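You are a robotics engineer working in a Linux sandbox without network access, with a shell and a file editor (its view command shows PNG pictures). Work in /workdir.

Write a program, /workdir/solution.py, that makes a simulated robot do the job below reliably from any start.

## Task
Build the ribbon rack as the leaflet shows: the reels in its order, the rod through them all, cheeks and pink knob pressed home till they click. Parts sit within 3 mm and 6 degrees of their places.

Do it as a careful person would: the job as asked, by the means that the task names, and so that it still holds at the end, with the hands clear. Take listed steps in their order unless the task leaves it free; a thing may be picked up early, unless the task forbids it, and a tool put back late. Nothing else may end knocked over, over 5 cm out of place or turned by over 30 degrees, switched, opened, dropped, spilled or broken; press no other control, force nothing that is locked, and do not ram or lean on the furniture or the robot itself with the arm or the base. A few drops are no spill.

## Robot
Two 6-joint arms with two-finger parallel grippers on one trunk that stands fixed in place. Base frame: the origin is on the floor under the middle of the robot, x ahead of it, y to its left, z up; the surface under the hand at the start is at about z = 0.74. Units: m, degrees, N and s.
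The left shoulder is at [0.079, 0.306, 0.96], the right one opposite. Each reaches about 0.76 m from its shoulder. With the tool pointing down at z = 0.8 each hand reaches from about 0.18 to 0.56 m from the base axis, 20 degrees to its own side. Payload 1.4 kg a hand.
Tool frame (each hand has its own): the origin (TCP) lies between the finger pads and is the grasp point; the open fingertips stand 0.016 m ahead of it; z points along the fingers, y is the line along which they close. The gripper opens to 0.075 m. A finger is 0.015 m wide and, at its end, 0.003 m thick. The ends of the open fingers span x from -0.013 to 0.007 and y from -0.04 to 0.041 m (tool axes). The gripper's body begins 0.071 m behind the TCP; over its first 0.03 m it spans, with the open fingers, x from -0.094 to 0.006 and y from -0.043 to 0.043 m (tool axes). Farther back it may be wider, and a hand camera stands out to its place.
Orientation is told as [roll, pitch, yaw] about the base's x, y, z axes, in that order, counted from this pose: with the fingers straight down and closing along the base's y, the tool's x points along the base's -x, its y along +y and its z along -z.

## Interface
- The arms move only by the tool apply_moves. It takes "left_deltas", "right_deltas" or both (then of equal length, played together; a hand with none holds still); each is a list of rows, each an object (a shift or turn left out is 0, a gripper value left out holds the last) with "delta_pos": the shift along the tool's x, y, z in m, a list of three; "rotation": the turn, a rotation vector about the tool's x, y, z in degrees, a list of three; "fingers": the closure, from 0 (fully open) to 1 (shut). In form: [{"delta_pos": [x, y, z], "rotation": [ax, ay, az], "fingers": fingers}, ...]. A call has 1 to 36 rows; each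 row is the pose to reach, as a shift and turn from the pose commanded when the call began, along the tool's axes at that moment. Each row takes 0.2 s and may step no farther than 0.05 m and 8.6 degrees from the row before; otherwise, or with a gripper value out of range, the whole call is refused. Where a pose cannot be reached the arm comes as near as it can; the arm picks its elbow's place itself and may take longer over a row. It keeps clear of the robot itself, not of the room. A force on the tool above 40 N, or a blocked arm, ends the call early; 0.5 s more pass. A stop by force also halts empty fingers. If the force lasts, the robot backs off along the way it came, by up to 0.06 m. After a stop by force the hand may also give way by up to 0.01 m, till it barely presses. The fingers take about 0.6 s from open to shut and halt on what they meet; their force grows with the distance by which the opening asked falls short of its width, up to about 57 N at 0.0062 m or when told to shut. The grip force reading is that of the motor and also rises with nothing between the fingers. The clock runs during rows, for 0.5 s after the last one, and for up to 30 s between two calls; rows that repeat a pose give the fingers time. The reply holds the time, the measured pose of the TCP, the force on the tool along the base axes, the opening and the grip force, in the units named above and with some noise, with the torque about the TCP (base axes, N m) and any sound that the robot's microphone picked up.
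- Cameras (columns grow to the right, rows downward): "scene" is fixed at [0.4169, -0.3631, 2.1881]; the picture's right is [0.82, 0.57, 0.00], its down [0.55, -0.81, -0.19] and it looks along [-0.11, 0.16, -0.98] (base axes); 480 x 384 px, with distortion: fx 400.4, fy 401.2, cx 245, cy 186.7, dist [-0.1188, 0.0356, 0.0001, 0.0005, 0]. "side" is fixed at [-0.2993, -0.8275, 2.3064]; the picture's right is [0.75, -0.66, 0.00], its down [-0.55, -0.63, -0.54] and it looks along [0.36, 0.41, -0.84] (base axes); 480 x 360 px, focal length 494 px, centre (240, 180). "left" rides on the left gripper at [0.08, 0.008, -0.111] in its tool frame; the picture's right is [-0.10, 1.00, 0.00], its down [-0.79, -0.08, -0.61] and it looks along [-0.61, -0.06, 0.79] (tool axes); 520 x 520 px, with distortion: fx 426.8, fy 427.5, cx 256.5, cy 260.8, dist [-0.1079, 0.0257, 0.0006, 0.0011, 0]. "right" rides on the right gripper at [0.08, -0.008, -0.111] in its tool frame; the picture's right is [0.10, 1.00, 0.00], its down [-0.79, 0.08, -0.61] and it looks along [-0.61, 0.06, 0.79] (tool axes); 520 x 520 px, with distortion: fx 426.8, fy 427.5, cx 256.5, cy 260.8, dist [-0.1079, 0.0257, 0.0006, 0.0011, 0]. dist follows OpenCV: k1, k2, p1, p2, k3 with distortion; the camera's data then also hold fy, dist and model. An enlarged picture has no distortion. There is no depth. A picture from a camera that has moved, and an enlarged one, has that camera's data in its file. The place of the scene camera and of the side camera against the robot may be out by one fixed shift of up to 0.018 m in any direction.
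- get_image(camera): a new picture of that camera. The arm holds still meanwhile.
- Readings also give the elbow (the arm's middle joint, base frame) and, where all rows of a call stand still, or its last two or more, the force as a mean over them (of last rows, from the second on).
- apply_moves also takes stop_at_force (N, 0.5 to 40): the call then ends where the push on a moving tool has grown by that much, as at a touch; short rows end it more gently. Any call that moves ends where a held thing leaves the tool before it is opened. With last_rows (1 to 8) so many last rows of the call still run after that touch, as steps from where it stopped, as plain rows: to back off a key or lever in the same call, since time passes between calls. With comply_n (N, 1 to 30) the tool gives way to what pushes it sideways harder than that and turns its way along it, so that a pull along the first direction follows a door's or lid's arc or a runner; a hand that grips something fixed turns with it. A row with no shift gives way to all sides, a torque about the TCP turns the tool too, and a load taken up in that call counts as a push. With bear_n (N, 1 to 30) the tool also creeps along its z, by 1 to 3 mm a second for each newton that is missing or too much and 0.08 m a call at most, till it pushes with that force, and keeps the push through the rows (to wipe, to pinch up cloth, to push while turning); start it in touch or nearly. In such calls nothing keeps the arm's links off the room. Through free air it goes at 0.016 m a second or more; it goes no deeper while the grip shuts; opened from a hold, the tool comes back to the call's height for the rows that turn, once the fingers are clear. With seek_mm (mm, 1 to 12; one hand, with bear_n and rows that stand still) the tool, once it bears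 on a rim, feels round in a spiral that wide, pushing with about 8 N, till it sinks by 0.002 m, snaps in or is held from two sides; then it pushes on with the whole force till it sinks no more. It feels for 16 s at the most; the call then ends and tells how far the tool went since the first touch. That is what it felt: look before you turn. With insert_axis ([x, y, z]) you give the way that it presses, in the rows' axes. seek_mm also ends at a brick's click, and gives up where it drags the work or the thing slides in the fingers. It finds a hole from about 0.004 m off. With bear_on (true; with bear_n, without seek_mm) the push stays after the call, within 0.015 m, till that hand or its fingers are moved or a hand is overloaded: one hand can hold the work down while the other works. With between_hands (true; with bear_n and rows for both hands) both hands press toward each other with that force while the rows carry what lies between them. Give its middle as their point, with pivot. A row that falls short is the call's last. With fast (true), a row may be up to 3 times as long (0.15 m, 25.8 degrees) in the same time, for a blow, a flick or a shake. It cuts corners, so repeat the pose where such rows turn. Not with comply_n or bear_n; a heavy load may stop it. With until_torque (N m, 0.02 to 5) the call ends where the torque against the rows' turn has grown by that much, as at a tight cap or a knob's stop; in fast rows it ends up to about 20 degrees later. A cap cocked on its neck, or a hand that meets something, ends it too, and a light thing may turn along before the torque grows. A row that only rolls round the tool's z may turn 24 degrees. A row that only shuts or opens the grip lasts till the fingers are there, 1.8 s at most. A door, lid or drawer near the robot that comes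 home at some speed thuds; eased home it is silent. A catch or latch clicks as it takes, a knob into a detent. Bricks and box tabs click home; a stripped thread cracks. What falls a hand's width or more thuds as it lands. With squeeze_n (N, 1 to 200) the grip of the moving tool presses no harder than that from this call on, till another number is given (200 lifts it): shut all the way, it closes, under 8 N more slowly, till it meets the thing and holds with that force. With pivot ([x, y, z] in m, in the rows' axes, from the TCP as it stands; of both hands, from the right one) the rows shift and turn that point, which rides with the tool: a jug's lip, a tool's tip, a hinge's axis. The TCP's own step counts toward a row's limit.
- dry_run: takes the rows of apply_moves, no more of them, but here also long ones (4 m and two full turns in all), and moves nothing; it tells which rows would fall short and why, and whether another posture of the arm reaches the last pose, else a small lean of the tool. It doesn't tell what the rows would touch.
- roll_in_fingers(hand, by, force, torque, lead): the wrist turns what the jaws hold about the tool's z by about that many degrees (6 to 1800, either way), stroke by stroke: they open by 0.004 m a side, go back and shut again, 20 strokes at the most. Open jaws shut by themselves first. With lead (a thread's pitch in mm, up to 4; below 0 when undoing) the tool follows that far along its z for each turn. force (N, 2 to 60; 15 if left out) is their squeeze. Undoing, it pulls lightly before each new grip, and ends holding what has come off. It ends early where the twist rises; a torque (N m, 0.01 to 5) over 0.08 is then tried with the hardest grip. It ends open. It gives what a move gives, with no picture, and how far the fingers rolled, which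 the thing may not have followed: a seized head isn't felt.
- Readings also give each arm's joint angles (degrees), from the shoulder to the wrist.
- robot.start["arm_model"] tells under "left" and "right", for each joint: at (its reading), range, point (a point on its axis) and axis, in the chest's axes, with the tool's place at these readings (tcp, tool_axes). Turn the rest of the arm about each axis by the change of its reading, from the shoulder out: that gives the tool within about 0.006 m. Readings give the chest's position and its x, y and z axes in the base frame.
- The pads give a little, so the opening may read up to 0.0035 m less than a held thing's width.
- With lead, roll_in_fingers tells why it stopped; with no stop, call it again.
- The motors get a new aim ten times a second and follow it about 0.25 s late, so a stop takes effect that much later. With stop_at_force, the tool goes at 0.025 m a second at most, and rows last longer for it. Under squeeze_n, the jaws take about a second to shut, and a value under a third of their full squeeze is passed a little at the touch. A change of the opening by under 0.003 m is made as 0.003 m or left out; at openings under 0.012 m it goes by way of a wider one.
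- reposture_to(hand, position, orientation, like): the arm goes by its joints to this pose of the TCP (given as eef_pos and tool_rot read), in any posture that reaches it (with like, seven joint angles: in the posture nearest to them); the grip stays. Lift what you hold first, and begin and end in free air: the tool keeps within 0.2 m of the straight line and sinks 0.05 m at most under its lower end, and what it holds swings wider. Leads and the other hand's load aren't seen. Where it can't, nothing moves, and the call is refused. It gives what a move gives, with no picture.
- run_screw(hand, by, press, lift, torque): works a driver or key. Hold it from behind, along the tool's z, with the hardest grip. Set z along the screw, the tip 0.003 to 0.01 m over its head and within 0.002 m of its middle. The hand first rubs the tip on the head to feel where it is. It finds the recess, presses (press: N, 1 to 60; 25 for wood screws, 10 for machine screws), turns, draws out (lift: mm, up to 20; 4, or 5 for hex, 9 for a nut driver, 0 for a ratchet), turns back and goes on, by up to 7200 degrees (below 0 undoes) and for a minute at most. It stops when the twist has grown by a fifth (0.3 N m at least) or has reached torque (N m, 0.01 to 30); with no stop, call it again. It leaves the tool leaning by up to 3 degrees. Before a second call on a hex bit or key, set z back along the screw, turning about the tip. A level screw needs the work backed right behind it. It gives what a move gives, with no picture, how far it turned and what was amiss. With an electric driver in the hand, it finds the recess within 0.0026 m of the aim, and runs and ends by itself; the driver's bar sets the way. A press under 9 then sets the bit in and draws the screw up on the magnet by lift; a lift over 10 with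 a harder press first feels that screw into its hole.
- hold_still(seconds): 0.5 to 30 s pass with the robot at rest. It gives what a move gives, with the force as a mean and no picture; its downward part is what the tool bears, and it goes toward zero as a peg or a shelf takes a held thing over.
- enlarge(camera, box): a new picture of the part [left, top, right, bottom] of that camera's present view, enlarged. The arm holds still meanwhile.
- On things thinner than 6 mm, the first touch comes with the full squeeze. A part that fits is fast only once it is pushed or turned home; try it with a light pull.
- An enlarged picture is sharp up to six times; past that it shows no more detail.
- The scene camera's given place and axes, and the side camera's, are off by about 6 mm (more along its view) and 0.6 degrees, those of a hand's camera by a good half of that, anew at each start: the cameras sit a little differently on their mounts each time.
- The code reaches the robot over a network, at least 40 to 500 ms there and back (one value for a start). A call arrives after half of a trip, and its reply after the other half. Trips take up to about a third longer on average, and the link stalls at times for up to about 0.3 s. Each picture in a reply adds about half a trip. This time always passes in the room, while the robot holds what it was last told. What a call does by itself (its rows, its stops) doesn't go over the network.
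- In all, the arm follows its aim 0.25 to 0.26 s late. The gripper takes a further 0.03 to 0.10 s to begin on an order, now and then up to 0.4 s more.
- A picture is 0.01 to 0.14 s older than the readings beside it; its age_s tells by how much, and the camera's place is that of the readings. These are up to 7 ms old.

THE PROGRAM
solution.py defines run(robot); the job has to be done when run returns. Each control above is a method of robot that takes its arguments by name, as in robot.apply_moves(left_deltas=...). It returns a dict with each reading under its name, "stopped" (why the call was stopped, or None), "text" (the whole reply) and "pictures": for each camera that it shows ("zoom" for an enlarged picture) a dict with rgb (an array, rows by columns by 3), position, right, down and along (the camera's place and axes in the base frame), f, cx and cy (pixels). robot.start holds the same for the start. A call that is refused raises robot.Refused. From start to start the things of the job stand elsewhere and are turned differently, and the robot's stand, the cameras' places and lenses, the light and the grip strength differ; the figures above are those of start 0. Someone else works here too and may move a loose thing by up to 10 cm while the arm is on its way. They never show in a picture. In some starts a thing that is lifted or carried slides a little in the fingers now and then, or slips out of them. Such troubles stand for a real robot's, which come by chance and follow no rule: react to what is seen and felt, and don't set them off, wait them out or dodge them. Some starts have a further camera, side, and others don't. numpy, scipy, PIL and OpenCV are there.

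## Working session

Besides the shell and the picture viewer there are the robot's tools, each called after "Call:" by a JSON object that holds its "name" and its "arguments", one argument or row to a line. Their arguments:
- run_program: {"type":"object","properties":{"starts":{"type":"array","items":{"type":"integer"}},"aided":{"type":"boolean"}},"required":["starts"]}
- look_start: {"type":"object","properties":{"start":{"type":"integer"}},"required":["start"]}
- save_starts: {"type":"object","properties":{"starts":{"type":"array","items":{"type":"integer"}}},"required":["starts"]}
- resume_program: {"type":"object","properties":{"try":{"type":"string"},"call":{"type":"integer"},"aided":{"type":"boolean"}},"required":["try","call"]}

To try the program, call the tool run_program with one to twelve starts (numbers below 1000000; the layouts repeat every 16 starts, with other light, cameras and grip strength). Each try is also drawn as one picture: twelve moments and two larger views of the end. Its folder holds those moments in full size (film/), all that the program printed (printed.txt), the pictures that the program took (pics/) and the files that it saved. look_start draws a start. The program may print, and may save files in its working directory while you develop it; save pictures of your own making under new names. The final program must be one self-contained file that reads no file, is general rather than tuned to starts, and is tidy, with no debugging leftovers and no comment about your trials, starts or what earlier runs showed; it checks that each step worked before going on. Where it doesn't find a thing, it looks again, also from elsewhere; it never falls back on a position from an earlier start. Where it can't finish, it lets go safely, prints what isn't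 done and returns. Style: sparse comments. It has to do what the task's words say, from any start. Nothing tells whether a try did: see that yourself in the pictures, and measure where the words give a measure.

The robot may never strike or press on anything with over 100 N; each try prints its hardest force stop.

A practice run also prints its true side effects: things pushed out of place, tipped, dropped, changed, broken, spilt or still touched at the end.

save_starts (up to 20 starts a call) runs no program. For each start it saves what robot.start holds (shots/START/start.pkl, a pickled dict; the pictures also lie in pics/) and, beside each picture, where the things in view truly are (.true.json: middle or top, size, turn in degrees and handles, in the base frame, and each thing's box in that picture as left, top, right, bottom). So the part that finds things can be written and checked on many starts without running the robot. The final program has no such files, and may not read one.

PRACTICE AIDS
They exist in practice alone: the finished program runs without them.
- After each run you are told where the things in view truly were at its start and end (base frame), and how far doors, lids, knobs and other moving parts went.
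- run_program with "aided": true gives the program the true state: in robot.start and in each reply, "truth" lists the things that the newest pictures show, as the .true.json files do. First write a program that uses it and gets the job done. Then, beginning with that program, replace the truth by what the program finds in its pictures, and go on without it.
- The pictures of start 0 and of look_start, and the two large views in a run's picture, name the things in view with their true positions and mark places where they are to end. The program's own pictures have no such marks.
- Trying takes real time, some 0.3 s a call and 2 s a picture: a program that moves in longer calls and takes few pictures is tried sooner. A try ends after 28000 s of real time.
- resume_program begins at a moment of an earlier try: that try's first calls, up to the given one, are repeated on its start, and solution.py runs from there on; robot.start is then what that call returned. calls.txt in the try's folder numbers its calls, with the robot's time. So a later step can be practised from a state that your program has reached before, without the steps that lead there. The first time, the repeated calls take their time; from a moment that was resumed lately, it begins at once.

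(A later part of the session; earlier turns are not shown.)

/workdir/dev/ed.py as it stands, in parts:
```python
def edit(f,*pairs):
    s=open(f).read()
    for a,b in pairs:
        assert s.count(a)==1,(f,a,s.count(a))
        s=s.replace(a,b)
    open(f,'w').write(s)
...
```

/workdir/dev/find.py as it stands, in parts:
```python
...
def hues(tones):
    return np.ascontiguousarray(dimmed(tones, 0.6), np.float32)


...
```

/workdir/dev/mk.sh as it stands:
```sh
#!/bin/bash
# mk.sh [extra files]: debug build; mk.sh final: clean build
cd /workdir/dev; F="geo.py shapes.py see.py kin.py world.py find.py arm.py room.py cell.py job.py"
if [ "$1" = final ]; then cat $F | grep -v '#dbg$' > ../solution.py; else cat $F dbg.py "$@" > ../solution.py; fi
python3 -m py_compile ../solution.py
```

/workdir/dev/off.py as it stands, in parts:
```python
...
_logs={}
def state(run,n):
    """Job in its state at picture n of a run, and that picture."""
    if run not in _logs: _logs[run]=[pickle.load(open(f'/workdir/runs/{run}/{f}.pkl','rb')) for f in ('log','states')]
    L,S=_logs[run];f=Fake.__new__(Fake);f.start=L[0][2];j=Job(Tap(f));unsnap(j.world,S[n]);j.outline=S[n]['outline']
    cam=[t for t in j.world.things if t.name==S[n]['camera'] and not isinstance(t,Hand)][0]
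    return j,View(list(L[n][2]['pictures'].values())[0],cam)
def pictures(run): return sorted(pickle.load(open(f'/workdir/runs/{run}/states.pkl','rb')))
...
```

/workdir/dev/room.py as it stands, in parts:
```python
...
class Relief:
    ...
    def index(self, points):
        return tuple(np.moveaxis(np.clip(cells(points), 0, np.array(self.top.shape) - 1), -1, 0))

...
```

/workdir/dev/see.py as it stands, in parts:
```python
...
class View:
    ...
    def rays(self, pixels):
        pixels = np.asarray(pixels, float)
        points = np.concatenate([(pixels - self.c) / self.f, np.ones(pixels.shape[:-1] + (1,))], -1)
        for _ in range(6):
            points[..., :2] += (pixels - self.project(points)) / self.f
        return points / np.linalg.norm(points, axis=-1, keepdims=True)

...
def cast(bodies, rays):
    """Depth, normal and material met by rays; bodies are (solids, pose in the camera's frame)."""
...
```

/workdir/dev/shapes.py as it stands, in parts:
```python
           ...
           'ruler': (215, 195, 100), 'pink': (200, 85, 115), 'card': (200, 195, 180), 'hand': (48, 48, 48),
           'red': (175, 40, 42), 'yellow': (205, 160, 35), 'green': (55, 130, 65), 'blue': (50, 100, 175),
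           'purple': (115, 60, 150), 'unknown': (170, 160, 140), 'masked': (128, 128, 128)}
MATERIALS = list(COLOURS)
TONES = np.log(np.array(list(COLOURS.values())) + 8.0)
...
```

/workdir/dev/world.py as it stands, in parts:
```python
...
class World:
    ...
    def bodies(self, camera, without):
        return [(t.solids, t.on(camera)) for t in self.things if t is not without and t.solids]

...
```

View /tmp/m.png

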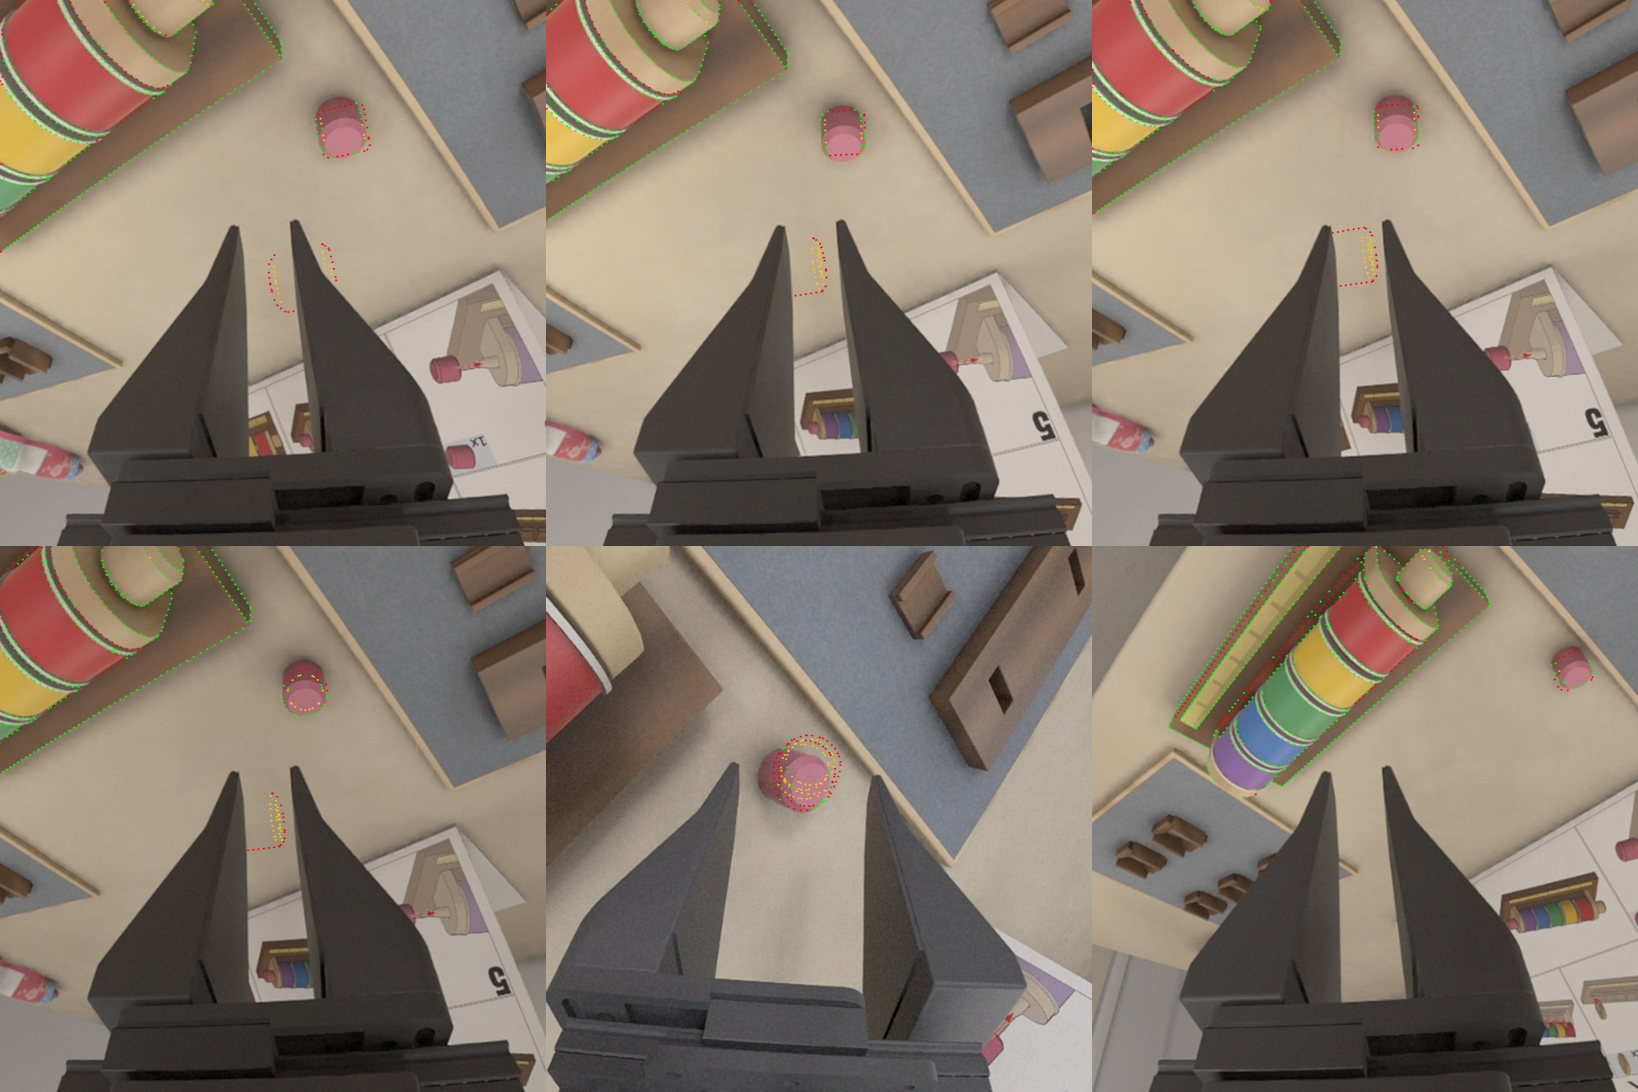

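```bash
cd /workdir/dev; cat > t32.py <<'E'
import glob,off
from off import *
np.set_printoptions(precision=2,suppress=True)
res={}
for f in sorted(glob.glob('/workdir/runs/03[01]_*')):
    run=f.split('/')[-1];ps=pictures(run)
    got=0
    for n in ps[:9]+ps[-2:]:
        try: j,v=state(run,n)
        except Exception as e: continue
        if len(j.outline)<5 and n!=ps[-1]:
            pass
        if n not in (ps[5],ps[6],ps[-1],ps[-2]): continue
        if n in (ps[5],ps[6]) and v.camera.parent: continue
        px=np.stack(np.meshgrid(np.arange(0,v.width,2),np.arange(0,v.height,2)),-1);rays=v.rays(px)
        d,_,m=cast(j.world.bodies(v.camera,None),rays.reshape(-1,3));m=m.reshape(rays.shape[:2])
        seen=hues(np.log(v.smooth[::2,::2]+8));pal=hues(TONES)
        inner=np.isin(m,[MATERIALS.index(k) for k in ('felt','walnut','table')])
        offs=np.median((seen-pal[m])[inner],0)
        for k,name in enumerate(MATERIALS):
            mask=cv2.erode((m==k).astype(np.uint8),np.ones((3,3),np.uint8))>0
            if mask.sum()>25: res.setdefault((name,bool(v.camera.parent)),[]).append(np.r_[np.median(seen[mask],0)-offs-pal[k],np.median(np.linalg.norm(seen[mask]-offs-pal[k],axis=1))])
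    off._logs.clear()
for k in sorted(res): a=np.array(res[k]);print(k,len(a),'mean',a.mean(0),'sd',a.std(0),'max',a[:,3].max().round(2),file=sys.stdout)
E
OMP_NUM_THREADS=1 NOOV=1 timeout 550 python3 t32.py
```

```text
('blue', False) 22 mean [ 0.27  0.03 -0.1   0.29] sd [0.02 0.03 0.02 0.02] max 0.32
('blue', True) 42 mean [ 0.35  0.04 -0.14  0.39] sd [0.07 0.04 0.04 0.07] max 0.53
('card', True) 29 mean [-0.13 -0.2  -0.29  0.5 ] sd [0.1  0.09 0.12 0.14] max 0.89
('felt', False) 22 mean [ 0.06  0.02 -0.05  0.11] sd [0.01 0.01 0.01 0.01] max 0.12
('felt', True) 44 mean [ 0.15  0.07 -0.04  0.19] sd [0.05 0.04 0.07 0.09] max 0.58
('green', False) 22 mean [ 0.22 -0.05  0.15  0.27] sd [0.01 0.02 0.02 0.02] max 0.3
('green', True) 41 mean [ 0.29 -0.05  0.15  0.34] sd [0.06 0.05 0.04 0.06] max 0.48
('hand', False) 4 mean [0.27 0.24 0.18 0.41] sd [0.2  0.16 0.11 0.27] max 0.86
('hand', True) 44 mean [ 0.03 -0.04 -0.14  0.19] sd [0.04 0.03 0.05 0.05] max 0.26
('masked', False) 1 mean [0.27 0.26 0.23 0.44] sd [0. 0. 0. 0.] max 0.44
('pine', False) 22 mean [-0.04  0.02  0.14  0.16] sd [0.02 0.02 0.03 0.02] max 0.21
('pine', True) 44 mean [-0.14 -0.15 -0.09  0.29] sd [0.07 0.13 0.17 0.17] max 0.61
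('pink', True) 36 mean [-0.12  0.09 -0.14  0.23] sd [0.04 0.05 0.07 0.03] max 0.33
('purple', False) 22 mean [-0.01  0.26 -0.11  0.29] sd [0.02 0.01 0.02 0.01] max 0.31
('purple', True) 44 mean [ 0.04  0.31 -0.14  0.36] sd [0.05 0.05 0.06 0.08] max 0.84
('red', False) 22 mean [-0.15  0.22  0.15  0.31] sd [0.02 0.02 0.03 0.03] max 0.38
('red', True) 29 mean [-0.14  0.29  0.19  0.4 ] sd [0.06 0.04 0.03 0.08] max 0.78
('ruler', False) 20 mean [0.02 0.01 0.1  0.11] sd [0.02 0.02 0.03 0.02] max 0.19
('ruler', True) 42 mean [-0.07 -0.13 -0.07  0.17] sd [0.05 0.04 0.04 0.06] max 0.3
('table', False) 22 mean [-0.01 -0.01  0.02  0.06] sd [0.01 0.   0.01 0.01] max 0.08
('table', True) 44 mean [ 0.01 -0.    0.01  0.07] sd [0.02 0.01 0.01 0.02] max 0.15
('unknown', True) 40 mean [-0.03 -0.02  0.03  0.16] sd [0.07 0.06 0.07 0.05] max 0.27
('walnut', False) 22 mean [-0.08  0.06  0.15  0.22] sd [0.02 0.02 0.03 0.02] max 0.26
('walnut', True) 44 mean [-0.16 -0.06 -0.03  0.25] sd [0.04 0.05 0.07 0.05] max 0.4
('yellow', False) 22 mean [-0.07 -0.04  0.34  0.35] sd [0.03 0.03 0.04 0.03] max 0.44
('yellow', True) 32 mean [-0.09 -0.07  0.4   0.44] sd [0.08 0.08 0.11 0.13] max 0.96
```

```bash
cd /workdir/dev; cat ev.sh ev.py evc.py; ls /tmp/ev* 2>/dev/null | head; cat all.sh; cat ed.py
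```

```text
#!/bin/bash
cd /workdir/dev; export OMP_NUM_THREADS=1 PYTHONPATH=.:$PYTHONPATH
python3 ev.py ${1}1 029_start18 029_start21 029_start25 & python3 ev.py ${1}2 029_start22 029_start26 029_start29; wait
# ev.py TAG: re-tracks recorded pictures with the current build, saves supports and poses
import os;os.environ['NOOV']='1'
from off import *
import off
off._out=open('/dev/null','w')
res={}
for run in sys.argv[2:]:
    for n in pictures(run)[::int(os.environ.get('STEP',2))]:
        j,v=state(run,n);w=j.world
        if v.camera.parent is None: continue
        s=w.state()
        for t in j.stands+[p for p in j.parts if p.parent not in j.stands]:
            if t.T[0,3]>3: continue
            w.restore(s);w.random=np.random.default_rng(0)
            if t.parent in j.hands: t.loosen(IN_HAND[0])
            j.track(v,t)
            for u in [t]+t.children():
                if u.support is not None: res[run,n,u.name,u.parent.name]=(u.support,u.on(v.camera))
    off._logs.clear()
pickle.dump(res,open(f'/tmp/ev_{sys.argv[1]}.pkl','wb'))
import pickle,sys,collections,glob
exec(open('geo.py').read())
def load(t):
    r={}
    for f in glob.glob(f'/tmp/ev_{t}?.pkl'): r.update(pickle.load(open(f,'rb')))
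    return r
A,B=load(sys.argv[1]),load(sys.argv[2]);g=collections.defaultdict(list)
for k in A:
    if k in B: g[k[2].split()[-1] if 'board' not in k[2] else k[2],'hand' if k[3] in('left','right') else k[3]].append((A[k][0],B[k][0],np.linalg.norm(gap_of(A[k][1],B[k][1])[:3])*1000))
for k,v in sorted(g.items()):
    v=np.array(v);ok=v[:,:2].min(1)>0.45
    print(f'{k[0]:12s}{k[1]:12s} n={len(v):4d} p10 {np.percentile(v[:,0],10):.2f}->{np.percentile(v[:,1],10):.2f} med {np.median(v[:,0]):.2f}->{np.median(v[:,1]):.2f} <.5: {(v[:,0]<.5).sum()}->{(v[:,1]<.5).sum()} shift med {np.median(v[ok,2]) if ok.any() else 0:.2f} p90 {np.percentile(v[ok,2],90) if ok.any() else 0:.2f}')
/tmp/ev_hue1.pkl
/tmp/ev_hue2.pkl
/tmp/ev_new1.pkl
/tmp/ev_new2.pkl
/tmp/ev_old1.pkl
/tmp/ev_old2.pkl
#!/bin/bash
cd /workdir/dev; export OMP_NUM_THREADS=1
python3 off.py 0 1 2 3 4 5 6 7 > /tmp/o1.txt 2>&1 & python3 off.py 8 9 10 11 12 13 14 15 > /tmp/o2.txt 2>&1; wait
cat /tmp/o1.txt /tmp/o2.txt | sed 's/ \+/ /g;s/^\[0\] //' | grep -v -e reel 
def edit(f,*pairs):
    s=open(f).read()
    for a,b in pairs:
        assert s.count(a)==1,(f,a,s.count(a))
        s=s.replace(a,b)
    open(f,'w').write(s)
def swap(f,start,end,new):
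    s=open(f).read();a=s.index(start);b=s.index(end,a+1) if end else len(s)
    open(f,'w').write(s[:a]+new+s[b:])
```

```bash
cd /workdir/dev; mkdir -p old/v032; cp *.py old/v032/; cat > ev.sh <<'E'
#!/bin/bash
cd /workdir/dev; export OMP_NUM_THREADS=1 PYTHONPATH=.:$PYTHONPATH STEP=3
python3 ev.py ${1}1 031_start1 031_start13 031_start40 & python3 ev.py ${1}2 031_start2 031_start36 030_start44; wait
E
./mk.sh; time ./ev.sh a; python3 - <<'E'
from ed import *
edit('shapes.py',("""           'red': (175, 40, 42), 'yellow': (205, 160, 35), 'green': (55, 130, 65), 'blue': (50, 100, 175),
           'purple': (115, 60, 150),""","""           'red': (172, 60, 58), 'yellow': (215, 173, 60), 'green': (84, 146, 92), 'blue': (76, 115, 175),
           'purple': (123, 86, 148),"""))
E
./mk.sh; time ./ev.sh b; python3 evc.py a b
```

```text
base        table        n= 195 p10 0.67->0.67 med 0.83->0.83 <.5: 3->2 shift med 0.01 p90 0.15
cheek       base         n= 158 p10 0.49->0.49 med 0.73->0.72 <.5: 20->18 shift med 0.02 p90 0.17
cheek       frame board  n=  23 p10 0.64->0.64 med 0.87->0.87 <.5: 1->1 shift med 0.00 p90 0.00
cheek       hand         n=  25 p10 0.70->0.70 med 0.82->0.82 <.5: 0->0 shift med 0.00 p90 0.00
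frame board table        n= 176 p10 0.71->0.71 med 0.88->0.88 <.5: 2->2 shift med 0.00 p90 0.00
knob        base         n=   8 p10 0.98->0.98 med 0.99->0.99 <.5: 0->0 shift med 0.01 p90 0.05
knob        frame board  n=  34 p10 0.84->0.84 med 0.95->0.95 <.5: 0->0 shift med 0.00 p90 0.00
knob        hand         n=  18 p10 0.87->0.87 med 0.94->0.94 <.5: 0->0 shift med 0.00 p90 0.00
knob        table        n=  48 p10 0.97->0.97 med 0.99->0.99 <.5: 0->0 shift med 0.00 p90 0.00
reel        base         n= 336 p10 0.61->0.60 med 0.88->0.90 <.5: 19->19 shift med 0.05 p90 0.19
reel        hand         n=  30 p10 0.73->0.74 med 0.79->0.79 <.5: 1->1 shift med 0.02 p90 0.07
reel        reel board   n= 109 p10 0.78->0.78 med 0.88->0.88 <.5: 2->2 shift med 0.02 p90 0.07
reel board  table        n=  97 p10 0.53->0.53 med 0.73->0.73 <.5: 6->7 shift med 0.00 p90 0.04
rod         base         n=   8 p10 0.73->0.73 med 0.94->0.94 <.5: 1->1 shift med 0.01 p90 0.12
rod         frame board  n=  27 p10 0.80->0.80 med 0.94->0.94 <.5: 0->0 shift med 0.00 p90 0.00
rod         hand         n=  62 p10 0.57->0.57 med 0.79->0.79 <.5: 4->4 shift med 0.00 p90 0.01
rod         table        n=   4 p10 0.86->0.86 med 0.92->0.92 <.5: 0->0 shift med 0.00 p90 0.00
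real	3m2.094s
user	5m33.077s
sys	0m1.892s

real	3m20.055s
user	5m58.411s
sys	0m2.225s
```

```bash
cd /workdir/runs/032_start58; awk '/^\[187\]/{f=1} /^\[228\]/{f=0} f' out.txt | grep -v lag | sed 's/ \+/ /g' | cut -c1-150; ls ov_19* ov_20* ov_21* ov_22* | tr '\n' ' '
```

```text
[187] grasped right cheek 9.2 [-0.6 0.4 -0.5 0.1 0. -0.1]
[190] ~right: base=0.89 moved [-0.6 0.4 -2.6 0. 0.3 -0.3] 0.3s
[190] ~right: right cheek=0.48 moved [ 0.9 0.3 -0.9 0.2 -0.5 0.4] 0.1s
[190] ~right: right cheek=0.48 moved [ 1.4 0.4 -11.9 -0.8 13.2 -1.2] 0.1s
[190] ~right: right cheek=0.51 moved [ 1.1 0.4 -14.4 -0.2 -4.3 -0. ] 0.1s
[190] ~right: right cheek=0.51 moved [ 1.7 0.1 -12.1 -0.2 14. -0.5] 0.1s
[193] ~left: base=0.91 moved [-0.9 8.4 -9. 0.6 0.9 0.6] 0.2s
[194] ~right: base=0.81 moved [ 1.2 0.6 0.7 0. -0.2 -0.1] 0.2s
[194] ~right: right cheek=0.44 moved [-0. 0. -0. 0. -0. 0.] 0.0s
[194] ~right: right cheek=0.47 moved [ -0.9 -0.2 -9.5 -0.5 -14. 0.7] 0.1s
[194] ~right: right cheek=0.47 moved [-38. 0.4 1.2 -0.3 7.6 0.4] 0.1s
[194] ~right: right cheek=0.47 moved [ 5.1 0.2 -11.6 -0.6 -3.5 0.1] 0.1s
[196] ~right: base=0.83 moved [ 0.1 -0.5 0.1 -0.1 -0.1 -0.2] 0.2s
[196] ~right: right cheek=0.36 moved [ 0. -0. -0. 0. -0. 0.] 0.0s
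[196] ~right: right cheek=0.63 moved [-4.4 -0. -9.2 -2.2 3.2 -1.5] 0.1s
[196] ~right: right cheek=0.45 moved [ -9.3 -0.4 -11.4 0. -0. -0.3] 0.1s
[196] ~right: right cheek=0.38 moved [-10.1 0.2 -8.4 0. -0. -0.3] 0.1s
[197] ~left: base=0.81 moved [ 0. 0.1 -0.2 -0.2 0.2 -0.1] 0.2s
[197] ~left: right cheek=0.14 moved [-0.3 -0. 0.2 -0. -0. -0. ] 0.1s
[197] ~left: right cheek=0.22 moved [-0.4 -0. 0.3 0.2 0. -0.1] 0.1s
[197] ~left: right cheek=0.22 moved [-0.5 -0. 0.3 0.2 0. -0.1] 0.2s
[197] ~left: right cheek=0.10 moved [-0.4 -0. 0.3 -0. -0. 0.1] 0.2s
[197] hover [ 5.1 -0.7 -8.5 2.1 -2.7 -1.6]
[200] ~right: base=0.85 moved [-0.1 -0.3 -0.3 -0.1 -0. -0. ] 0.2s
[200] ~right: right cheek=0.58 moved [-0.2 0.1 -1.6 -0.1 2.7 -1.2] 0.1s
[200] ~right: right cheek=0.28 moved [-16.1 0.7 -12.3 -0.1 0. -0.9] 0.1s
[200] ~right: right cheek=0.41 moved [-13.3 0.6 -19.1 0.3 0. -0.2] 0.1s
[200] ~right: right cheek=0.76 moved [-41.4 0.3 24.5 1.2 13.7 1.9] 0.1s
[201] ~left: base=0.80 moved [ 0. 0. -0. -0.1 0. -0. ] 0.2s
[201] ~left: right cheek=0.11 moved [-0. 0. -0. -0. -0. -0.] 0.1s
[201] ~left: right cheek=0.24 moved [-1.9 -0.1 -1.9 -0.1 -0. -0. ] 0.2s
[201] ~left: right cheek=0.24 moved [-1.8 -0.1 -1.9 -0.1 0. -0. ] 0.2s
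[201] ~left: right cheek=0.23 moved [-2.1 -0.1 -2.1 -0.1 0. -0. ] 0.2s
[201] hover [ 3.5 -0.8 -2.5 0.7 -3. -1.5]
[202] corner [-12.2 -9.8 -3.3]
[203] corner [ 24.9 10.3 -11.9]
[204] corner [26.2 13.5 -9.7]
[206] ~right: base=0.95 moved [-3.1 -1.1 -2.2 -0.1 0.5 -0.1] 0.3s
[206] ~right: right cheek=0.70 moved [ 2.4 0.4 4.4 -0.1 -2.7 -0.2] 0.1s
[206] ~right: right cheek=0.76 moved [ 4.4 0.6 6.5 -0.2 1.3 0.1] 0.1s
[206] ~right: right cheek=0.22 moved [-28.1 -0.8 -23.9 -0.1 -0. 0.1] 0.1s
[206] ~right: right cheek=0.59 moved [-66.2 -3.1 11.5 -1.5 41.3 1.9] 0.1s
[206] fed [-23.2 -9.6 8.6 -1.9 7. 0.3]
[209] ~right: base=0.90 moved [ 3.1 1.3 2.2 0.1 -0.4 -0.1] 0.3s
[209] ~right: right cheek=0.49 moved [-0.1 -0.1 -0.2 -0.1 0. 0.1] 0.0s
[209] ~right: right cheek=0.36 moved [-8.8 0.4 -6.7 0.2 0. -0.2] 0.1s
[209] ~right: right cheek=0.00 moved [-12.7 -0.4 -5.5 -0.1 0. -0.1] 0.1s
[209] ~right: right cheek=0.67 moved [-42.6 -2.1 17. -0.4 14.3 1.8] 0.1s
[210] ~left: base=0.79 moved [ 0.5 0.4 -0.3 -0. 0.1 0.1] 0.2s
[210] ~left: right cheek=0.10 moved [ 0. 0. 0. -0. -0. 0.] 0.1s
[210] ~left: right cheek=0.15 moved [ 0.9 0.1 -0. 0.1 0. 0.1] 0.2s
[210] ~left: right cheek=0.07 moved [ 3.9 0.5 -9. -0. -0. 0. ] 0.2s
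[210] ~left: right cheek=0.27 moved [-2.2 -0.2 -1.4 -0.1 0. -0. ] 0.2s
[210] hover [ 0.4 -2.5 -2.1 -0.1 0.5 -0. ]
[211] corner [-10.8 -11.1 -3.2]
[212] corner [-3.2 -5.5 -1.7]
[213] corner [-2.2 -1.6 -0.8]
[215] ~right: base=0.95 moved [-2.3 -0.9 -1. 0. 0.3 -0.1] 0.3s
[215] ~right: right cheek=0.10 moved [-8.8 0.4 -8. 0.1 0. 0. ] 0.1s
[215] ~right: right cheek=0.18 moved [-14.9 -0.3 -8. -0.1 -0. 0. ] 0.1s
[215] ~right: right cheek=0.23 moved [-14.9 -0. -5. -0.2 0. -0.2] 0.1s
[215] ~right: right cheek=0.25 moved [-14.2 -0.7 -2.8 -0.3 0. -0.3] 0.1s
[215] fed [13.5 3.9 6.9 0.2 -1.3 0.3]
[216] press 8 19.3 [12.8 3.1 5.2]
[217] press 11 28.7 [13.8 3.6 6.2]
[218] press 14 36.8 [13.4 3.4 5.7]
[219] press 17 44.7 [13.3 3.3 5.3]
[220] press 20 50.3 [11.4 2.3 3.8]
[221] press 23 54.2 [7.1 2.3 0.8]
[222] press 26 59.7 [7.1 1.7 0. ]
[227] ~right: base=0.87 right cheek=0.09 moved [0.1 0.6 0.5 0.2 0. 0.1] 0.4s
[227] ~right: base=0.85 right cheek=0.30 moved [0.2 0.7 0.4 0.2 0. 0.1] 0.3s
[227] SETBACK the right cheek is not where it was
[229] candidate base 76 [404. -49.] -6
[229] ~scene: base=0.78 moved [-1. 0.2 0. -0. -0. 0.1] 0.0s
[230] ~scene: base=0.69 moved [ 0.2 -0.4 0.1 0. 0. 0. ] 0.1s
[231] candidate frame board 86 [500. 281.] -6
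[231] ~scene: frame board=0.83 left cheek=0.86 rod=0.86 moved [ 0.7 2.7 -0.1 -0. 0. 1.2] 0.1s
[232] ~scene: frame board=0.89 left cheek=0.91 rod=0.94 knob=0.99 moved [ 0.1 -0.8 0. -0. -0. 0. ] 0.1s
[233] candidate reel board 86 [ 470. -352.] 0
[233] ~scene: reel board=0.95 red reel=0.82 moved [ 0.8 1.2 -0.1 0. -0. 0.1] 0.2s
[234] ~scene: reel board=0.81 red reel=0.88 yellow reel=1.00 blue reel=0.83 purple reel=0.93 moved [ 0.1 0.3 0. -0. 0. 0.1] 0.3s
[235] ~left: left=0.71 moved [-0. 0. 0. 0. -0. 0.] 0.1s
[236] ~right: right=0.71 moved [ 0. -0. -0. -0. -0. -0.] 0.1s
[238] ~right: base=0.76 moved [-1.9 -0.1 -0.9 0.3 0.3 0.1] 0.2s
[238] close 99 [ 385.1 -172.9 754.3] [-0.4 -5.1 8.6]
[238] ~right: base=0.76 right cheek=0.12 moved [ 0. 0. -0. 0. -0. 0.] 0.1s
[238] ~right: right cheek=0.87 moved [-0.3 -1.7 -1.3 0.8 -0.6 -6.9] 0.1s
[238] found table [ 386.4 -172. 752.9] [-0.6 -6.1 7.9]
[238] station 27 12.1 27.1 -> 12.1 27.1 27.1 [403. -49.3] -6 [403. -49.3] -6
[238] SETBACK no hand can take the right cheek
[240] candidate base 78 [404. -49.] -6
[240] ~scene: base=0.84 moved [-1.2 -0.1 0. -0. -0. 0.1] 0.1s
[241] ~scene: base=0.72 moved [ 0.2 -0.2 0. 0. 0. 0. ] 0.1s
[242] candidate frame board 86 [500. 281.] -6
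[242] ~scene: frame board=0.84 left cheek=0.86 rod=0.86 moved [ 0.6 2.5 -0. -0. 0. 1.2] 0.1s
[243] ~scene: frame board=0.89 left cheek=0.94 rod=0.94 knob=0.99 moved [ 0.1 -0.8 0. -0. -0. 0. ] 0.1s
[244] candidate reel board 86 [ 470. -352.] 0
[244] ~scene: reel board=0.95 red reel=0.81 moved [ 0.4 1.1 -0. 0. -0. 0. ] 0.2s
[245] ~scene: reel board=0.82 red reel=0.90 yellow reel=0.92 blue reel=0.82 purple reel=0.89 moved [ 0.1 0.2 0. -0. -0. 0.1] 0.3s
[246] ~left: left=0.71 moved [-0. 0. 0. 0. -0. 0.] 0.1s
[247] ~right: right=0.71 moved [ 0. -0. -0. -0. 0. -0.] 0.1s
[247] station 27 12.1 27.3 -> 12.1 27.3 27.3 [403. -49.3] -6 [403. -49.3] -6
[247] SETBACK no hand can take the right cheek
[248] candidate base 78 [404. -49.] -6
[248] ~scene: base=0.84 moved [-1.1 -0.1 0. -0. -0. 0.1] 0.0s
[249] ~scene: base=0.71 moved [ 0.2 -0.3 0. 0. 0. 0. ] 0.1s
[250] candidate frame board 86 [500. 281.] -6
[250] ~scene: frame board=0.83 left cheek=0.86 rod=0.88 moved [ 0.6 2.5 -0. -0. 0. 1.2] 0.1s
[251] ~scene: frame board=0.89 left cheek=0.92 rod=0.94 knob=0.99 moved [ 0.1 -0.8 0. -0. -0. 0. ] 0.1s
[252] candidate reel board 86 [ 470. -352.] 0
[252] ~scene: reel board=0.95 red reel=0.80 moved [ 0.4 1.1 -0. 0. -0. 0. ] 0.2s
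[253] ~scene: reel board=0.81 red reel=0.89 yellow reel=0.93 blue reel=0.82 purple reel=0.91 moved [ 0.1 0.2 0. -0. -0. 0.1] 0.3s
[254] ~left: left=0.71 moved [-0. 0. 0. 0. 0. 0.] 0.1s
[255] ~right: right=0.70 moved [ 0. -0. -0. -0. 0. -0.] 0.1s
[255] station 27 12.1 27.5 -> 12.1 27.5 27.5 [403. -49.2] -6 [403. -49.2] -6
[255] SETBACK no hand can take the right cheek
[256] candidate base 78 [404. -49.] -6
[256] ~scene: base=0.83 moved [-1.1 -0.1 0. -0. -0. 0.1] 0.1s
[257] ~scene: base=0.72 moved [ 0.2 -0.3 0. 0. 0. -0. ] 0.1s
[258] candidate frame board 86 [500. 281.] -6
[258] ~scene: frame board=0.83 left cheek=0.86 rod=0.88 moved [ 0.6 2.5 -0. -0. 0. 1.2] 0.1s
[259] ~scene: frame board=0.89 left cheek=0.92 rod=0.93 knob=0.99 moved [ 0.2 -0.7 0. -0. -0. 0. ] 0.1s
[260] candidate reel board 86 [ 470. -352.] 0
[260] ~scene: reel board=0.95 red reel=0.80 moved [ 0.4 1.1 -0. 0. -0. 0. ] 0.2s
[261] ~scene: reel board=0.81 red reel=0.89 yellow reel=0.93 blue reel=0.82 purple reel=0.94 moved [ 0.1 0.2 0. -0. -0. 0.1] 0.3s
[262] ~left: left=0.71 moved [-0. 0. 0. 0. 0. 0.] 0.1s
[263] ~right: right=0.70 moved [ 0. -0. -0. -0. 0. -0.] 0.1s
[263] station 27 12.1 27.7 -> 12.1 27.7 27.7 [403. -49.3] -6 [403. -49.3] -6
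[263] SETBACK no hand can take the right cheek
[264] candidate base 78 [404. -49.] -6
[264] ~scene: base=0.82 moved [-1.1 -0.1 0. -0. -0. 0.1] 0.0s
[265] ~scene: base=0.71 moved [ 0.2 -0.3 0. 0. 0. 0. ] 0.1s
[266] candidate frame board 86 [500. 281.] -6
[266] ~scene: frame board=0.83 left cheek=0.86 rod=0.88 moved [ 0.6 2.5 -0. -0. 0. 1.2] 0.1s
[267] ~scene: frame board=0.89 left cheek=0.92 rod=0.94 knob=0.99 moved [ 0.1 -0.8 0. -0. -0. 0. ] 0.2s
[268] candidate reel board 86 [ 470. -352.] 0
[268] ~scene: reel board=0.95 red reel=0.80 moved [ 0.4 1.2 -0. 0. -0. 0. ] 0.2s
[269] ~scene: reel board=0.83 red reel=0.90 yellow reel=0.92 blue reel=0.84 purple reel=0.88 moved [ 0.1 0.3 0. 0. -0. 0.1] 0.3s
[270] ~left: left=0.70 moved [-0. 0. 0. 0. 0. 0.] 0.1s
[271] ~right: right=0.70 moved [ 0. -0. -0. -0. 0. -0.] 0.1s
[271] station 27 12.1 27.7 -> 12.1 27.7 27.7 [403. -49.3] -6 [403. -49.3] -6
[271] SETBACK no hand can take the right cheek
[272] candidate base 78 [404. -49.] -6
[272] ~scene: base=0.83 moved [-1.2 -0.1 0. -0. -0. 0.1] 0.0s
[273] ~scene: base=0.71 moved [ 0.2 -0.2 0. 0. 0. 0. ] 0.1s
[274] candidate frame board 86 [500. 281.] -6
[274] ~scene: frame board=0.83 left cheek=0.80 rod=0.88 moved [ 0.6 2.5 -0. -0. 0. 1.2] 0.1s
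[275] ~scene: frame board=0.90 left cheek=0.92 rod=0.95 knob=0.99 moved [ 0.1 -0.8 0. -0. -0. -0. ] 0.1s
[276] candidate reel board 86 [ 470. -352.] 0
[276] ~scene: reel board=0.95 red reel=0.80 moved [ 0.4 1.1 -0. 0. -0. 0.1] 0.1s
[277] ~scene: reel board=0.82 red reel=0.88 yellow reel=0.93 blue reel=0.82 purple reel=1.00 moved [ 0.1 0.2 0. 0. -0. 0.1] 0.2s
[278] ~left: left=0.70 moved [-0. 0. 0. 0. 0. 0.] 0.1s
[279] ~right: right=0.70 moved [ 0. -0. -0. -0. 0. -0.] 0.1s
[279] station 27 12.1 27.8 -> 12.1 27.8 27.8 [403. -49.2] -6 [403. -49.2] -6
[279] SETBACK no hand can take the right cheek
[280] candidate base 78 [404. -49.] -6
[280] ~scene: base=0.83 moved [-1.2 -0.1 0. -0. -0. 0.1] 0.0s
[281] ~scene: base=0.71 moved [ 0.2 -0.2 0. 0. 0. -0. ] 0.1s
[282] candidate frame board 86 [500. 281.] -6
[282] ~scene: frame board=0.83 left cheek=0.80 rod=0.88 moved [ 0.6 2.5 -0. -0. 0. 1.2] 0.1s
[283] ~scene: frame board=0.89 left cheek=0.92 rod=0.94 knob=0.99 moved [ 0.1 -0.8 0. -0. -0. 0. ] 0.1s
[284] candidate reel board 86 [ 470. -352.] 0
[284] ~scene: reel board=0.95 red reel=0.80 moved [ 0.5 1.2 -0. 0. -0. 0. ] 0.1s
[285] ~scene: reel board=0.83 red reel=0.92 yellow reel=0.92 blue reel=0.92 purple reel=1.00 moved [ 0.1 0.3 0. -0. -0. 0.1] 0.3s
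[286] ~left: left=0.70 moved [-0. 0. 0. 0. -0. 0.] 0.1s
[287] ~right: right=0.71 moved [ 0. -0. -0. -0. 0. -0.] 0.1s
[287] station 27 12.1 27.8 -> 12.1 27.8 27.8 [403. -49.2] -6 [403. -49.2] -6
[287] SETBACK no hand can take the right cheek
[288] candidate base 78 [404. -49.] -6
[288] ~scene: base=0.84 moved [-1.1 -0.1 0. -0. -0. 0.1] 0.0s
[289] ~scene: base=0.70 moved [ 0.2 -0.2 0. 0. 0. 0. ] 0.1s
[290] candidate frame board 86 [500. 281.] -6
[290] ~scene: frame board=0.83 left cheek=0.80 rod=0.87 moved [ 0.6 2.5 -0. -0. 0. 1.2] 0.1s
[291] ~scene: frame board=0.90 left cheek=0.92 rod=0.95 knob=0.99 moved [ 0.1 -0.7 0. -0. -0. 0. ] 0.1s
[292] candidate reel board 86 [ 470. -352.] 0
[292] ~scene: reel board=0.95 red reel=0.80 moved [ 0.5 1.2 -0. 0. -0. 0. ] 0.1s
[293] ~scene: reel board=0.83 red reel=0.91 yellow reel=0.92 blue reel=0.88 purple reel=1.00 moved [ 0.1 0.3 0. 0. -0. 0.1] 0.2s
[294] ~left: left=0.70 moved [-0. 0. 0. 0. -0. 0.] 0.1s
[295] ~right: right=0.71 moved [ 0. -0. -0. -0. 0. -0.] 0.1s
[295] station 27 12.1 27.8 -> 12.1 27.8 27.8 [403. -49.2] -6 [403. -49.2] -6
[295] SETBACK no hand can take the right cheek
[296] candidate base 78 [404. -49.] -6
[296] ~scene: base=0.84 moved [-1.1 -0.1 0. -0. -0. 0.1] 0.0s
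[297] ~scene: base=0.70 moved [ 0.2 -0.2 0. 0. 0. 0. ] 0.1s
[298] candidate frame board 86 [500. 281.] -6
[298] ~scene: frame board=0.84 left cheek=0.80 rod=0.87 moved [ 0.6 2.5 -0. -0. 0. 1.2] 0.1s
[299] ~scene: frame board=0.90 left cheek=0.94 rod=0.95 knob=0.99 moved [ 0.1 -0.8 0. -0. -0. 0. ] 0.1s
[300] candidate reel board 86 [ 470. -352.] 0
[300] ~scene: reel board=0.95 red reel=0.80 moved [ 0.5 1.1 -0. 0. -0. 0. ] 0.1s
[301] ~scene: reel board=0.82 red reel=0.91 yellow reel=0.88 blue reel=0.96 purple reel=1.00 moved [ 0.1 0.3 0. 0. -0. 0.1] 0.2s
[302] ~left: left=0.69 moved [-0. 0. 0. 0. 0. 0.] 0.1s
[303] ~right: right=0.71 moved [ 0. -0. -0. -0. 0. -0.] 0.1s
[303] station 27 12.1 27.8 -> 12.1 27.8 27.8 [403. -49.2] -6 [403. -49.2] -6
[303] SETBACK no hand can take the right cheek
[304] candidate base 78 [404. -49.] -6
[304] ~scene: base=0.83 moved [-1.1 -0.1 0. -0. -0. 0.1] 0.0s
[305] ~scene: base=0.71 moved [ 0.2 -0.3 0. 0. 0. -0. ] 0.1s
[306] candidate frame board 86 [500. 281.] -6
[306] ~scene: frame board=0.84 left cheek=0.80 rod=0.87 moved [ 0.6 2.5 -0. -0. 0. 1.2] 0.1s
[307] ~scene: frame board=0.89 left cheek=0.94 rod=0.95 knob=0.99 moved [ 0.2 -0.7 0. -0. -0. 0. ] 0.2s
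[308] candidate reel board 86 [ 470. -352.] 0
[308] ~scene: reel board=0.95 red reel=0.80 moved [ 0.5 1.2 -0. 0. -0. 0. ] 0.1s
[309] ~scene: reel board=0.83 red reel=0.90 yellow reel=0.84 blue reel=0.92 purple reel=1.00 moved [ 0.1 0.3 0. -0. -0. 0.1] 0.2s
[310] ~left: left=0.69 moved [-0. 0. 0. 0. -0. 0.] 0.1s
[311] ~right: right=0.70 moved [ 0. -0. -0. -0. 0. -0.] 0.1s
[311] station 27 12.1 27.8 -> 12.1 27.8 27.8 [403. -49.2] -6 [403. -49.2] -6
[311] SETBACK no hand can take the right cheek
[312] candidate base 78 [404. -49.] -6
[312] ~scene: base=0.83 moved [-1.1 -0.1 0. -0. -0. 0.1] 0.0s
[313] ~scene: base=0.71 moved [ 0.2 -0.3 0. 0. 0. 0. ] 0.1s
[314] candidate frame board 86 [500. 281.] -6
[314] ~scene: frame board=0.84 left cheek=0.80 rod=0.87 moved [ 0.6 2.5 -0. -0. 0. 1.2] 0.1s
[315] ~scene: frame board=0.89 left cheek=0.94 rod=0.95 knob=0.99 moved [ 0.1 -0.8 0. -0. -0. 0. ] 0.1s
[316] candidate reel board 86 [ 470. -352.] 0
[316] ~scene: reel board=0.95 red reel=0.80 moved [ 0.5 1.1 -0. 0. -0. 0. ] 0.1s
[317] ~scene: reel board=0.81 red reel=0.88 yellow reel=0.93 blue reel=0.83 purple reel=1.00 moved [ 0.1 0.2 0. 0. -0. 0.1] 0.3s
[318] ~left: left=0.69 moved [-0. 0. 0. 0. -0. 0.] 0.1s
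[319] ~right: right=0.71 moved [ 0. -0. -0. -0. 0. -0.] 0.1s
[319] station 27 12.1 27.8 -> 12.1 27.8 27.8 [403. -49.3] -6 [403. -49.3] -6
[319] SETBACK no hand can take the right cheek
[320] candidate base 78 [404. -49.] -6
[320] ~scene: base=0.83 moved [-1.1 -0.1 0. -0. -0. 0.1] 0.0s
[321] ~scene: base=0.71 moved [ 0.2 -0.2 0. 0. 0. 0. ] 0.1s
[322] candidate frame board 86 [500. 281.] -6
[322] ~scene: frame board=0.83 left cheek=0.80 rod=0.83 moved [ 0.6 2.5 -0. -0. 0. 1.2] 0.1s
[323] ~scene: frame board=0.90 left cheek=0.94 rod=0.95 knob=0.99 moved [ 0.1 -0.7 0. -0. -0. 0. ] 0.1s
[324] candidate reel board 86 [ 470. -352.] 0
[324] ~scene: reel board=0.95 red reel=0.80 moved [ 0.5 1.2 -0. 0. -0. 0. ] 0.1s
[325] ~scene: reel board=0.83 red reel=0.93 yellow reel=0.84 blue reel=0.92 purple reel=1.00 moved [ 0.1 0.3 0. -0. -0. 0.1] 0.2s
[326] ~left: left=0.69 moved [-0. 0. 0. 0. -0. 0.] 0.1s
[327] ~right: right=0.71 moved [ 0. -0. -0. -0. 0. -0.] 0.1s
[327] station 27 12.1 28.3 -> 12.1 28.3 28.3 [403. -49.3] -6 [403. -49.3] -6
[327] SETBACK no hand can take the right cheek
[328] candidate base 78 [404. -49.] -6
[328] ~scene: base=0.84 moved [-1.1 -0.1 0. -0. -0. 0.1] 0.0s
[329] ~scene: base=0.72 moved [ 0.2 -0.2 0. 0. 0. 0. ] 0.1s
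[330] candidate frame board 86 [500. 281.] -6
[330] ~scene: frame board=0.83 left cheek=0.80 rod=0.86 moved [ 0.6 2.6 -0. -0. 0. 1.2] 0.1s
[331] ~scene: frame board=0.89 left cheek=0.94 rod=0.97 knob=0.99 moved [ 0.1 -0.8 0. -0. -0. 0. ] 0.1s
[332] candidate reel board 86 [ 470. -352.] 0
[332] ~scene: reel board=0.95 red reel=0.80 moved [ 0.5 1.2 -0. 0. -0. 0. ] 0.1s
[333] ~scene: reel board=0.83 red reel=0.90 yellow reel=0.80 blue reel=0.85 purple reel=1.00 moved [ 0.1 0.3 0. -0. -0. 0.1] 0.2s
[334] ~left: left=0.69 moved [-0. 0. 0. 0. -0. 0.] 0.1s
[335] ~right: right=0.70 moved [ 0. -0. -0. -0. 0. -0.] 0.1s
[335] station 27 12.1 28.3 -> 12.1 28.3 28.3 [403. -49.3] -6 [403. -49.3] -6
[335] SETBACK no hand can take the right cheek
[336] candidate base 78 [404. -49.] -6
[336] ~scene: base=0.83 moved [-1.1 -0.1 0. -0. -0. 0.1] 0.0s
[337] ~scene: base=0.71 moved [ 0.2 -0.2 0. 0. 0. 0. ] 0.1s
[338] candidate frame board 86 [500. 281.] -6
[338] ~scene: frame board=0.84 left cheek=0.80 rod=0.86 moved [ 0.6 2.5 -0. -0. 0. 1.2] 0.1s
[339] ~scene: frame board=0.89 left cheek=0.94 rod=0.96 knob=0.99 moved [ 0.1 -0.8 0. -0. -0. 0. ] 0.1s
[340] candidate reel board 86 [ 470. -352.] 0
[340] ~scene: reel board=0.95 red reel=0.80 moved [ 0.5 1.2 -0. 0. -0. 0. ] 0.1s
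[341] ~scene: reel board=0.82 red reel=0.91 yellow reel=0.81 blue reel=0.96 purple reel=1.00 moved [ 0.1 0.3 0. -0. -0. 0.1] 0.2s
[342] ~left: left=0.70 moved [-0. 0. 0. 0. -0. 0.] 0.1s
[343] ~right: right=0.71 moved [ 0. -0. -0. -0. 0. -0.] 0.1s
[343] station 27 12.1 28.3 -> 12.1 28.3 28.3 [403. -49.3] -6 [403. -49.3] -6
[343] SETBACK no hand can take the right cheek
[344] candidate base 78 [404. -49.] -6
[344] ~scene: base=0.84 moved [-1.1 -0.1 0. -0. -0. 0.1] 0.0s
[345] ~scene: base=0.71 moved [ 0.2 -0.2 0. 0. 0. 0. ] 0.1s
[346] candidate frame board 86 [500. 281.] -6
[346] ~scene: frame board=0.83 left cheek=0.80 rod=0.86 moved [ 0.6 2.5 -0. -0. 0. 1.2] 0.1s
[347] ~scene: frame board=0.89 left cheek=0.94 rod=0.96 knob=0.99 moved [ 0.1 -0.7 0. -0. -0. 0. ] 0.1s
[348] candidate reel board 86 [ 470. -352.] 0
[348] ~scene: reel board=0.95 red reel=0.80 moved [ 0.5 1.1 -0. 0. -0. 0. ] 0.1s
[349] ~scene: reel board=0.83 red reel=0.90 yellow reel=0.84 blue reel=0.88 purple reel=1.00 moved [ 0.1 0.3 0. -0. -0. 0.1] 0.2s
[350] ~left: left=0.70 moved [-0. 0. 0. 0. 0. 0.] 0.1s
[351] ~right: right=0.71 moved [ 0. -0. -0. -0. 0. -0.] 0.1s
[351] station 27 12.1 28.3 -> 12.1 28.3 28.3 [403. -49.3] -6 [403. -49.3] -6
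[351] SETBACK no hand can take the right cheek
[352] candidate base 78 [404. -49.] -6
[352] ~scene: base=0.83 moved [-1.1 -0.1 0. -0. -0. 0.1] 0.0s
[353] ~scene: base=0.72 moved [ 0.2 -0.3 0. 0. 0. -0. ] 0.1s
[354] candidate frame board 86 [500. 281.] -6
[354] ~scene: frame board=0.83 left cheek=0.80 rod=0.83 moved [ 0.6 2.5 -0. -0. 0. 1.2] 0.1s
[355] ~scene: frame board=0.90 left cheek=0.94 rod=0.96 knob=0.99 moved [ 0.1 -0.7 0. -0. -0. 0. ] 0.1s
[356] candidate reel board 86 [ 470. -352.] 0
[356] ~scene: reel board=0.95 red reel=0.80 moved [ 0.5 1.1 -0. 0. -0. 0. ] 0.1s
[357] ~scene: reel board=0.83 red reel=0.91 yellow reel=0.82 blue reel=0.85 purple reel=1.00 moved [ 0.1 0.3 0. -0. -0. 0.1] 0.2s
[358] ~left: left=0.70 moved [-0. 0. 0. 0. 0. 0.] 0.1s
[359] ~right: right=0.71 moved [ 0. -0. -0. -0. 0. -0.] 0.1s
[359] station 27 12.1 29.1 -> 12.1 29.1 29.1 [403. -49.2] -6 [403. -49.2] -6
[359] SETBACK no hand can take the right cheek
[360] candidate base 78 [404. -49.] -6
[360] ~scene: base=0.83 moved [-1.1 -0.1 0. -0. -0. 0.1] 0.0s
[361] ~scene: base=0.71 moved [ 0.2 -0.3 0. 0. 0. 0. ] 0.1s
[362] candidate frame board 86 [500. 281.] -6
[362] ~scene: frame board=0.84 left cheek=0.80 rod=0.84 moved [ 0.6 2.5 -0. -0. 0. 1.2] 0.1s
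[363] ~scene: frame board=0.89 left cheek=0.94 rod=0.96 knob=0.99 moved [ 0.1 -0.8 0. -0. -0. 0. ] 0.1s
[364] candidate reel board 86 [ 470. -352.] 0
[364] ~scene: reel board=0.95 red reel=0.80 moved [ 0.5 1.1 -0. 0. -0. 0.1] 0.2s
[365] ~scene: reel board=0.83 red reel=0.91 yellow reel=0.90 blue reel=0.89 purple reel=1.00 moved [ 0.1 0.3 0. -0. -0. 0.1] 0.2s
[366] ~left: left=0.68 moved [-0. 0. 0. 0. 0. 0.] 0.1s
[367] ~right: right=0.70 moved [ 0. -0. -0. -0. 0. -0.] 0.1s
[367] station 27 12.1 29.1 -> 12.1 29.1 29.1 [403. -49.2] -6 [403. -49.2] -6
[367] SETBACK no hand can take the right cheek
ov_190.jpg ov_193.jpg ov_194.jpg ov_196.jpg ov_197.jpg ov_200.jpg ov_201.jpg ov_206.jpg ov_209.jpg ov_210.jpg ov_215.jpg ov_227.jpg ov_229.jpg 
```

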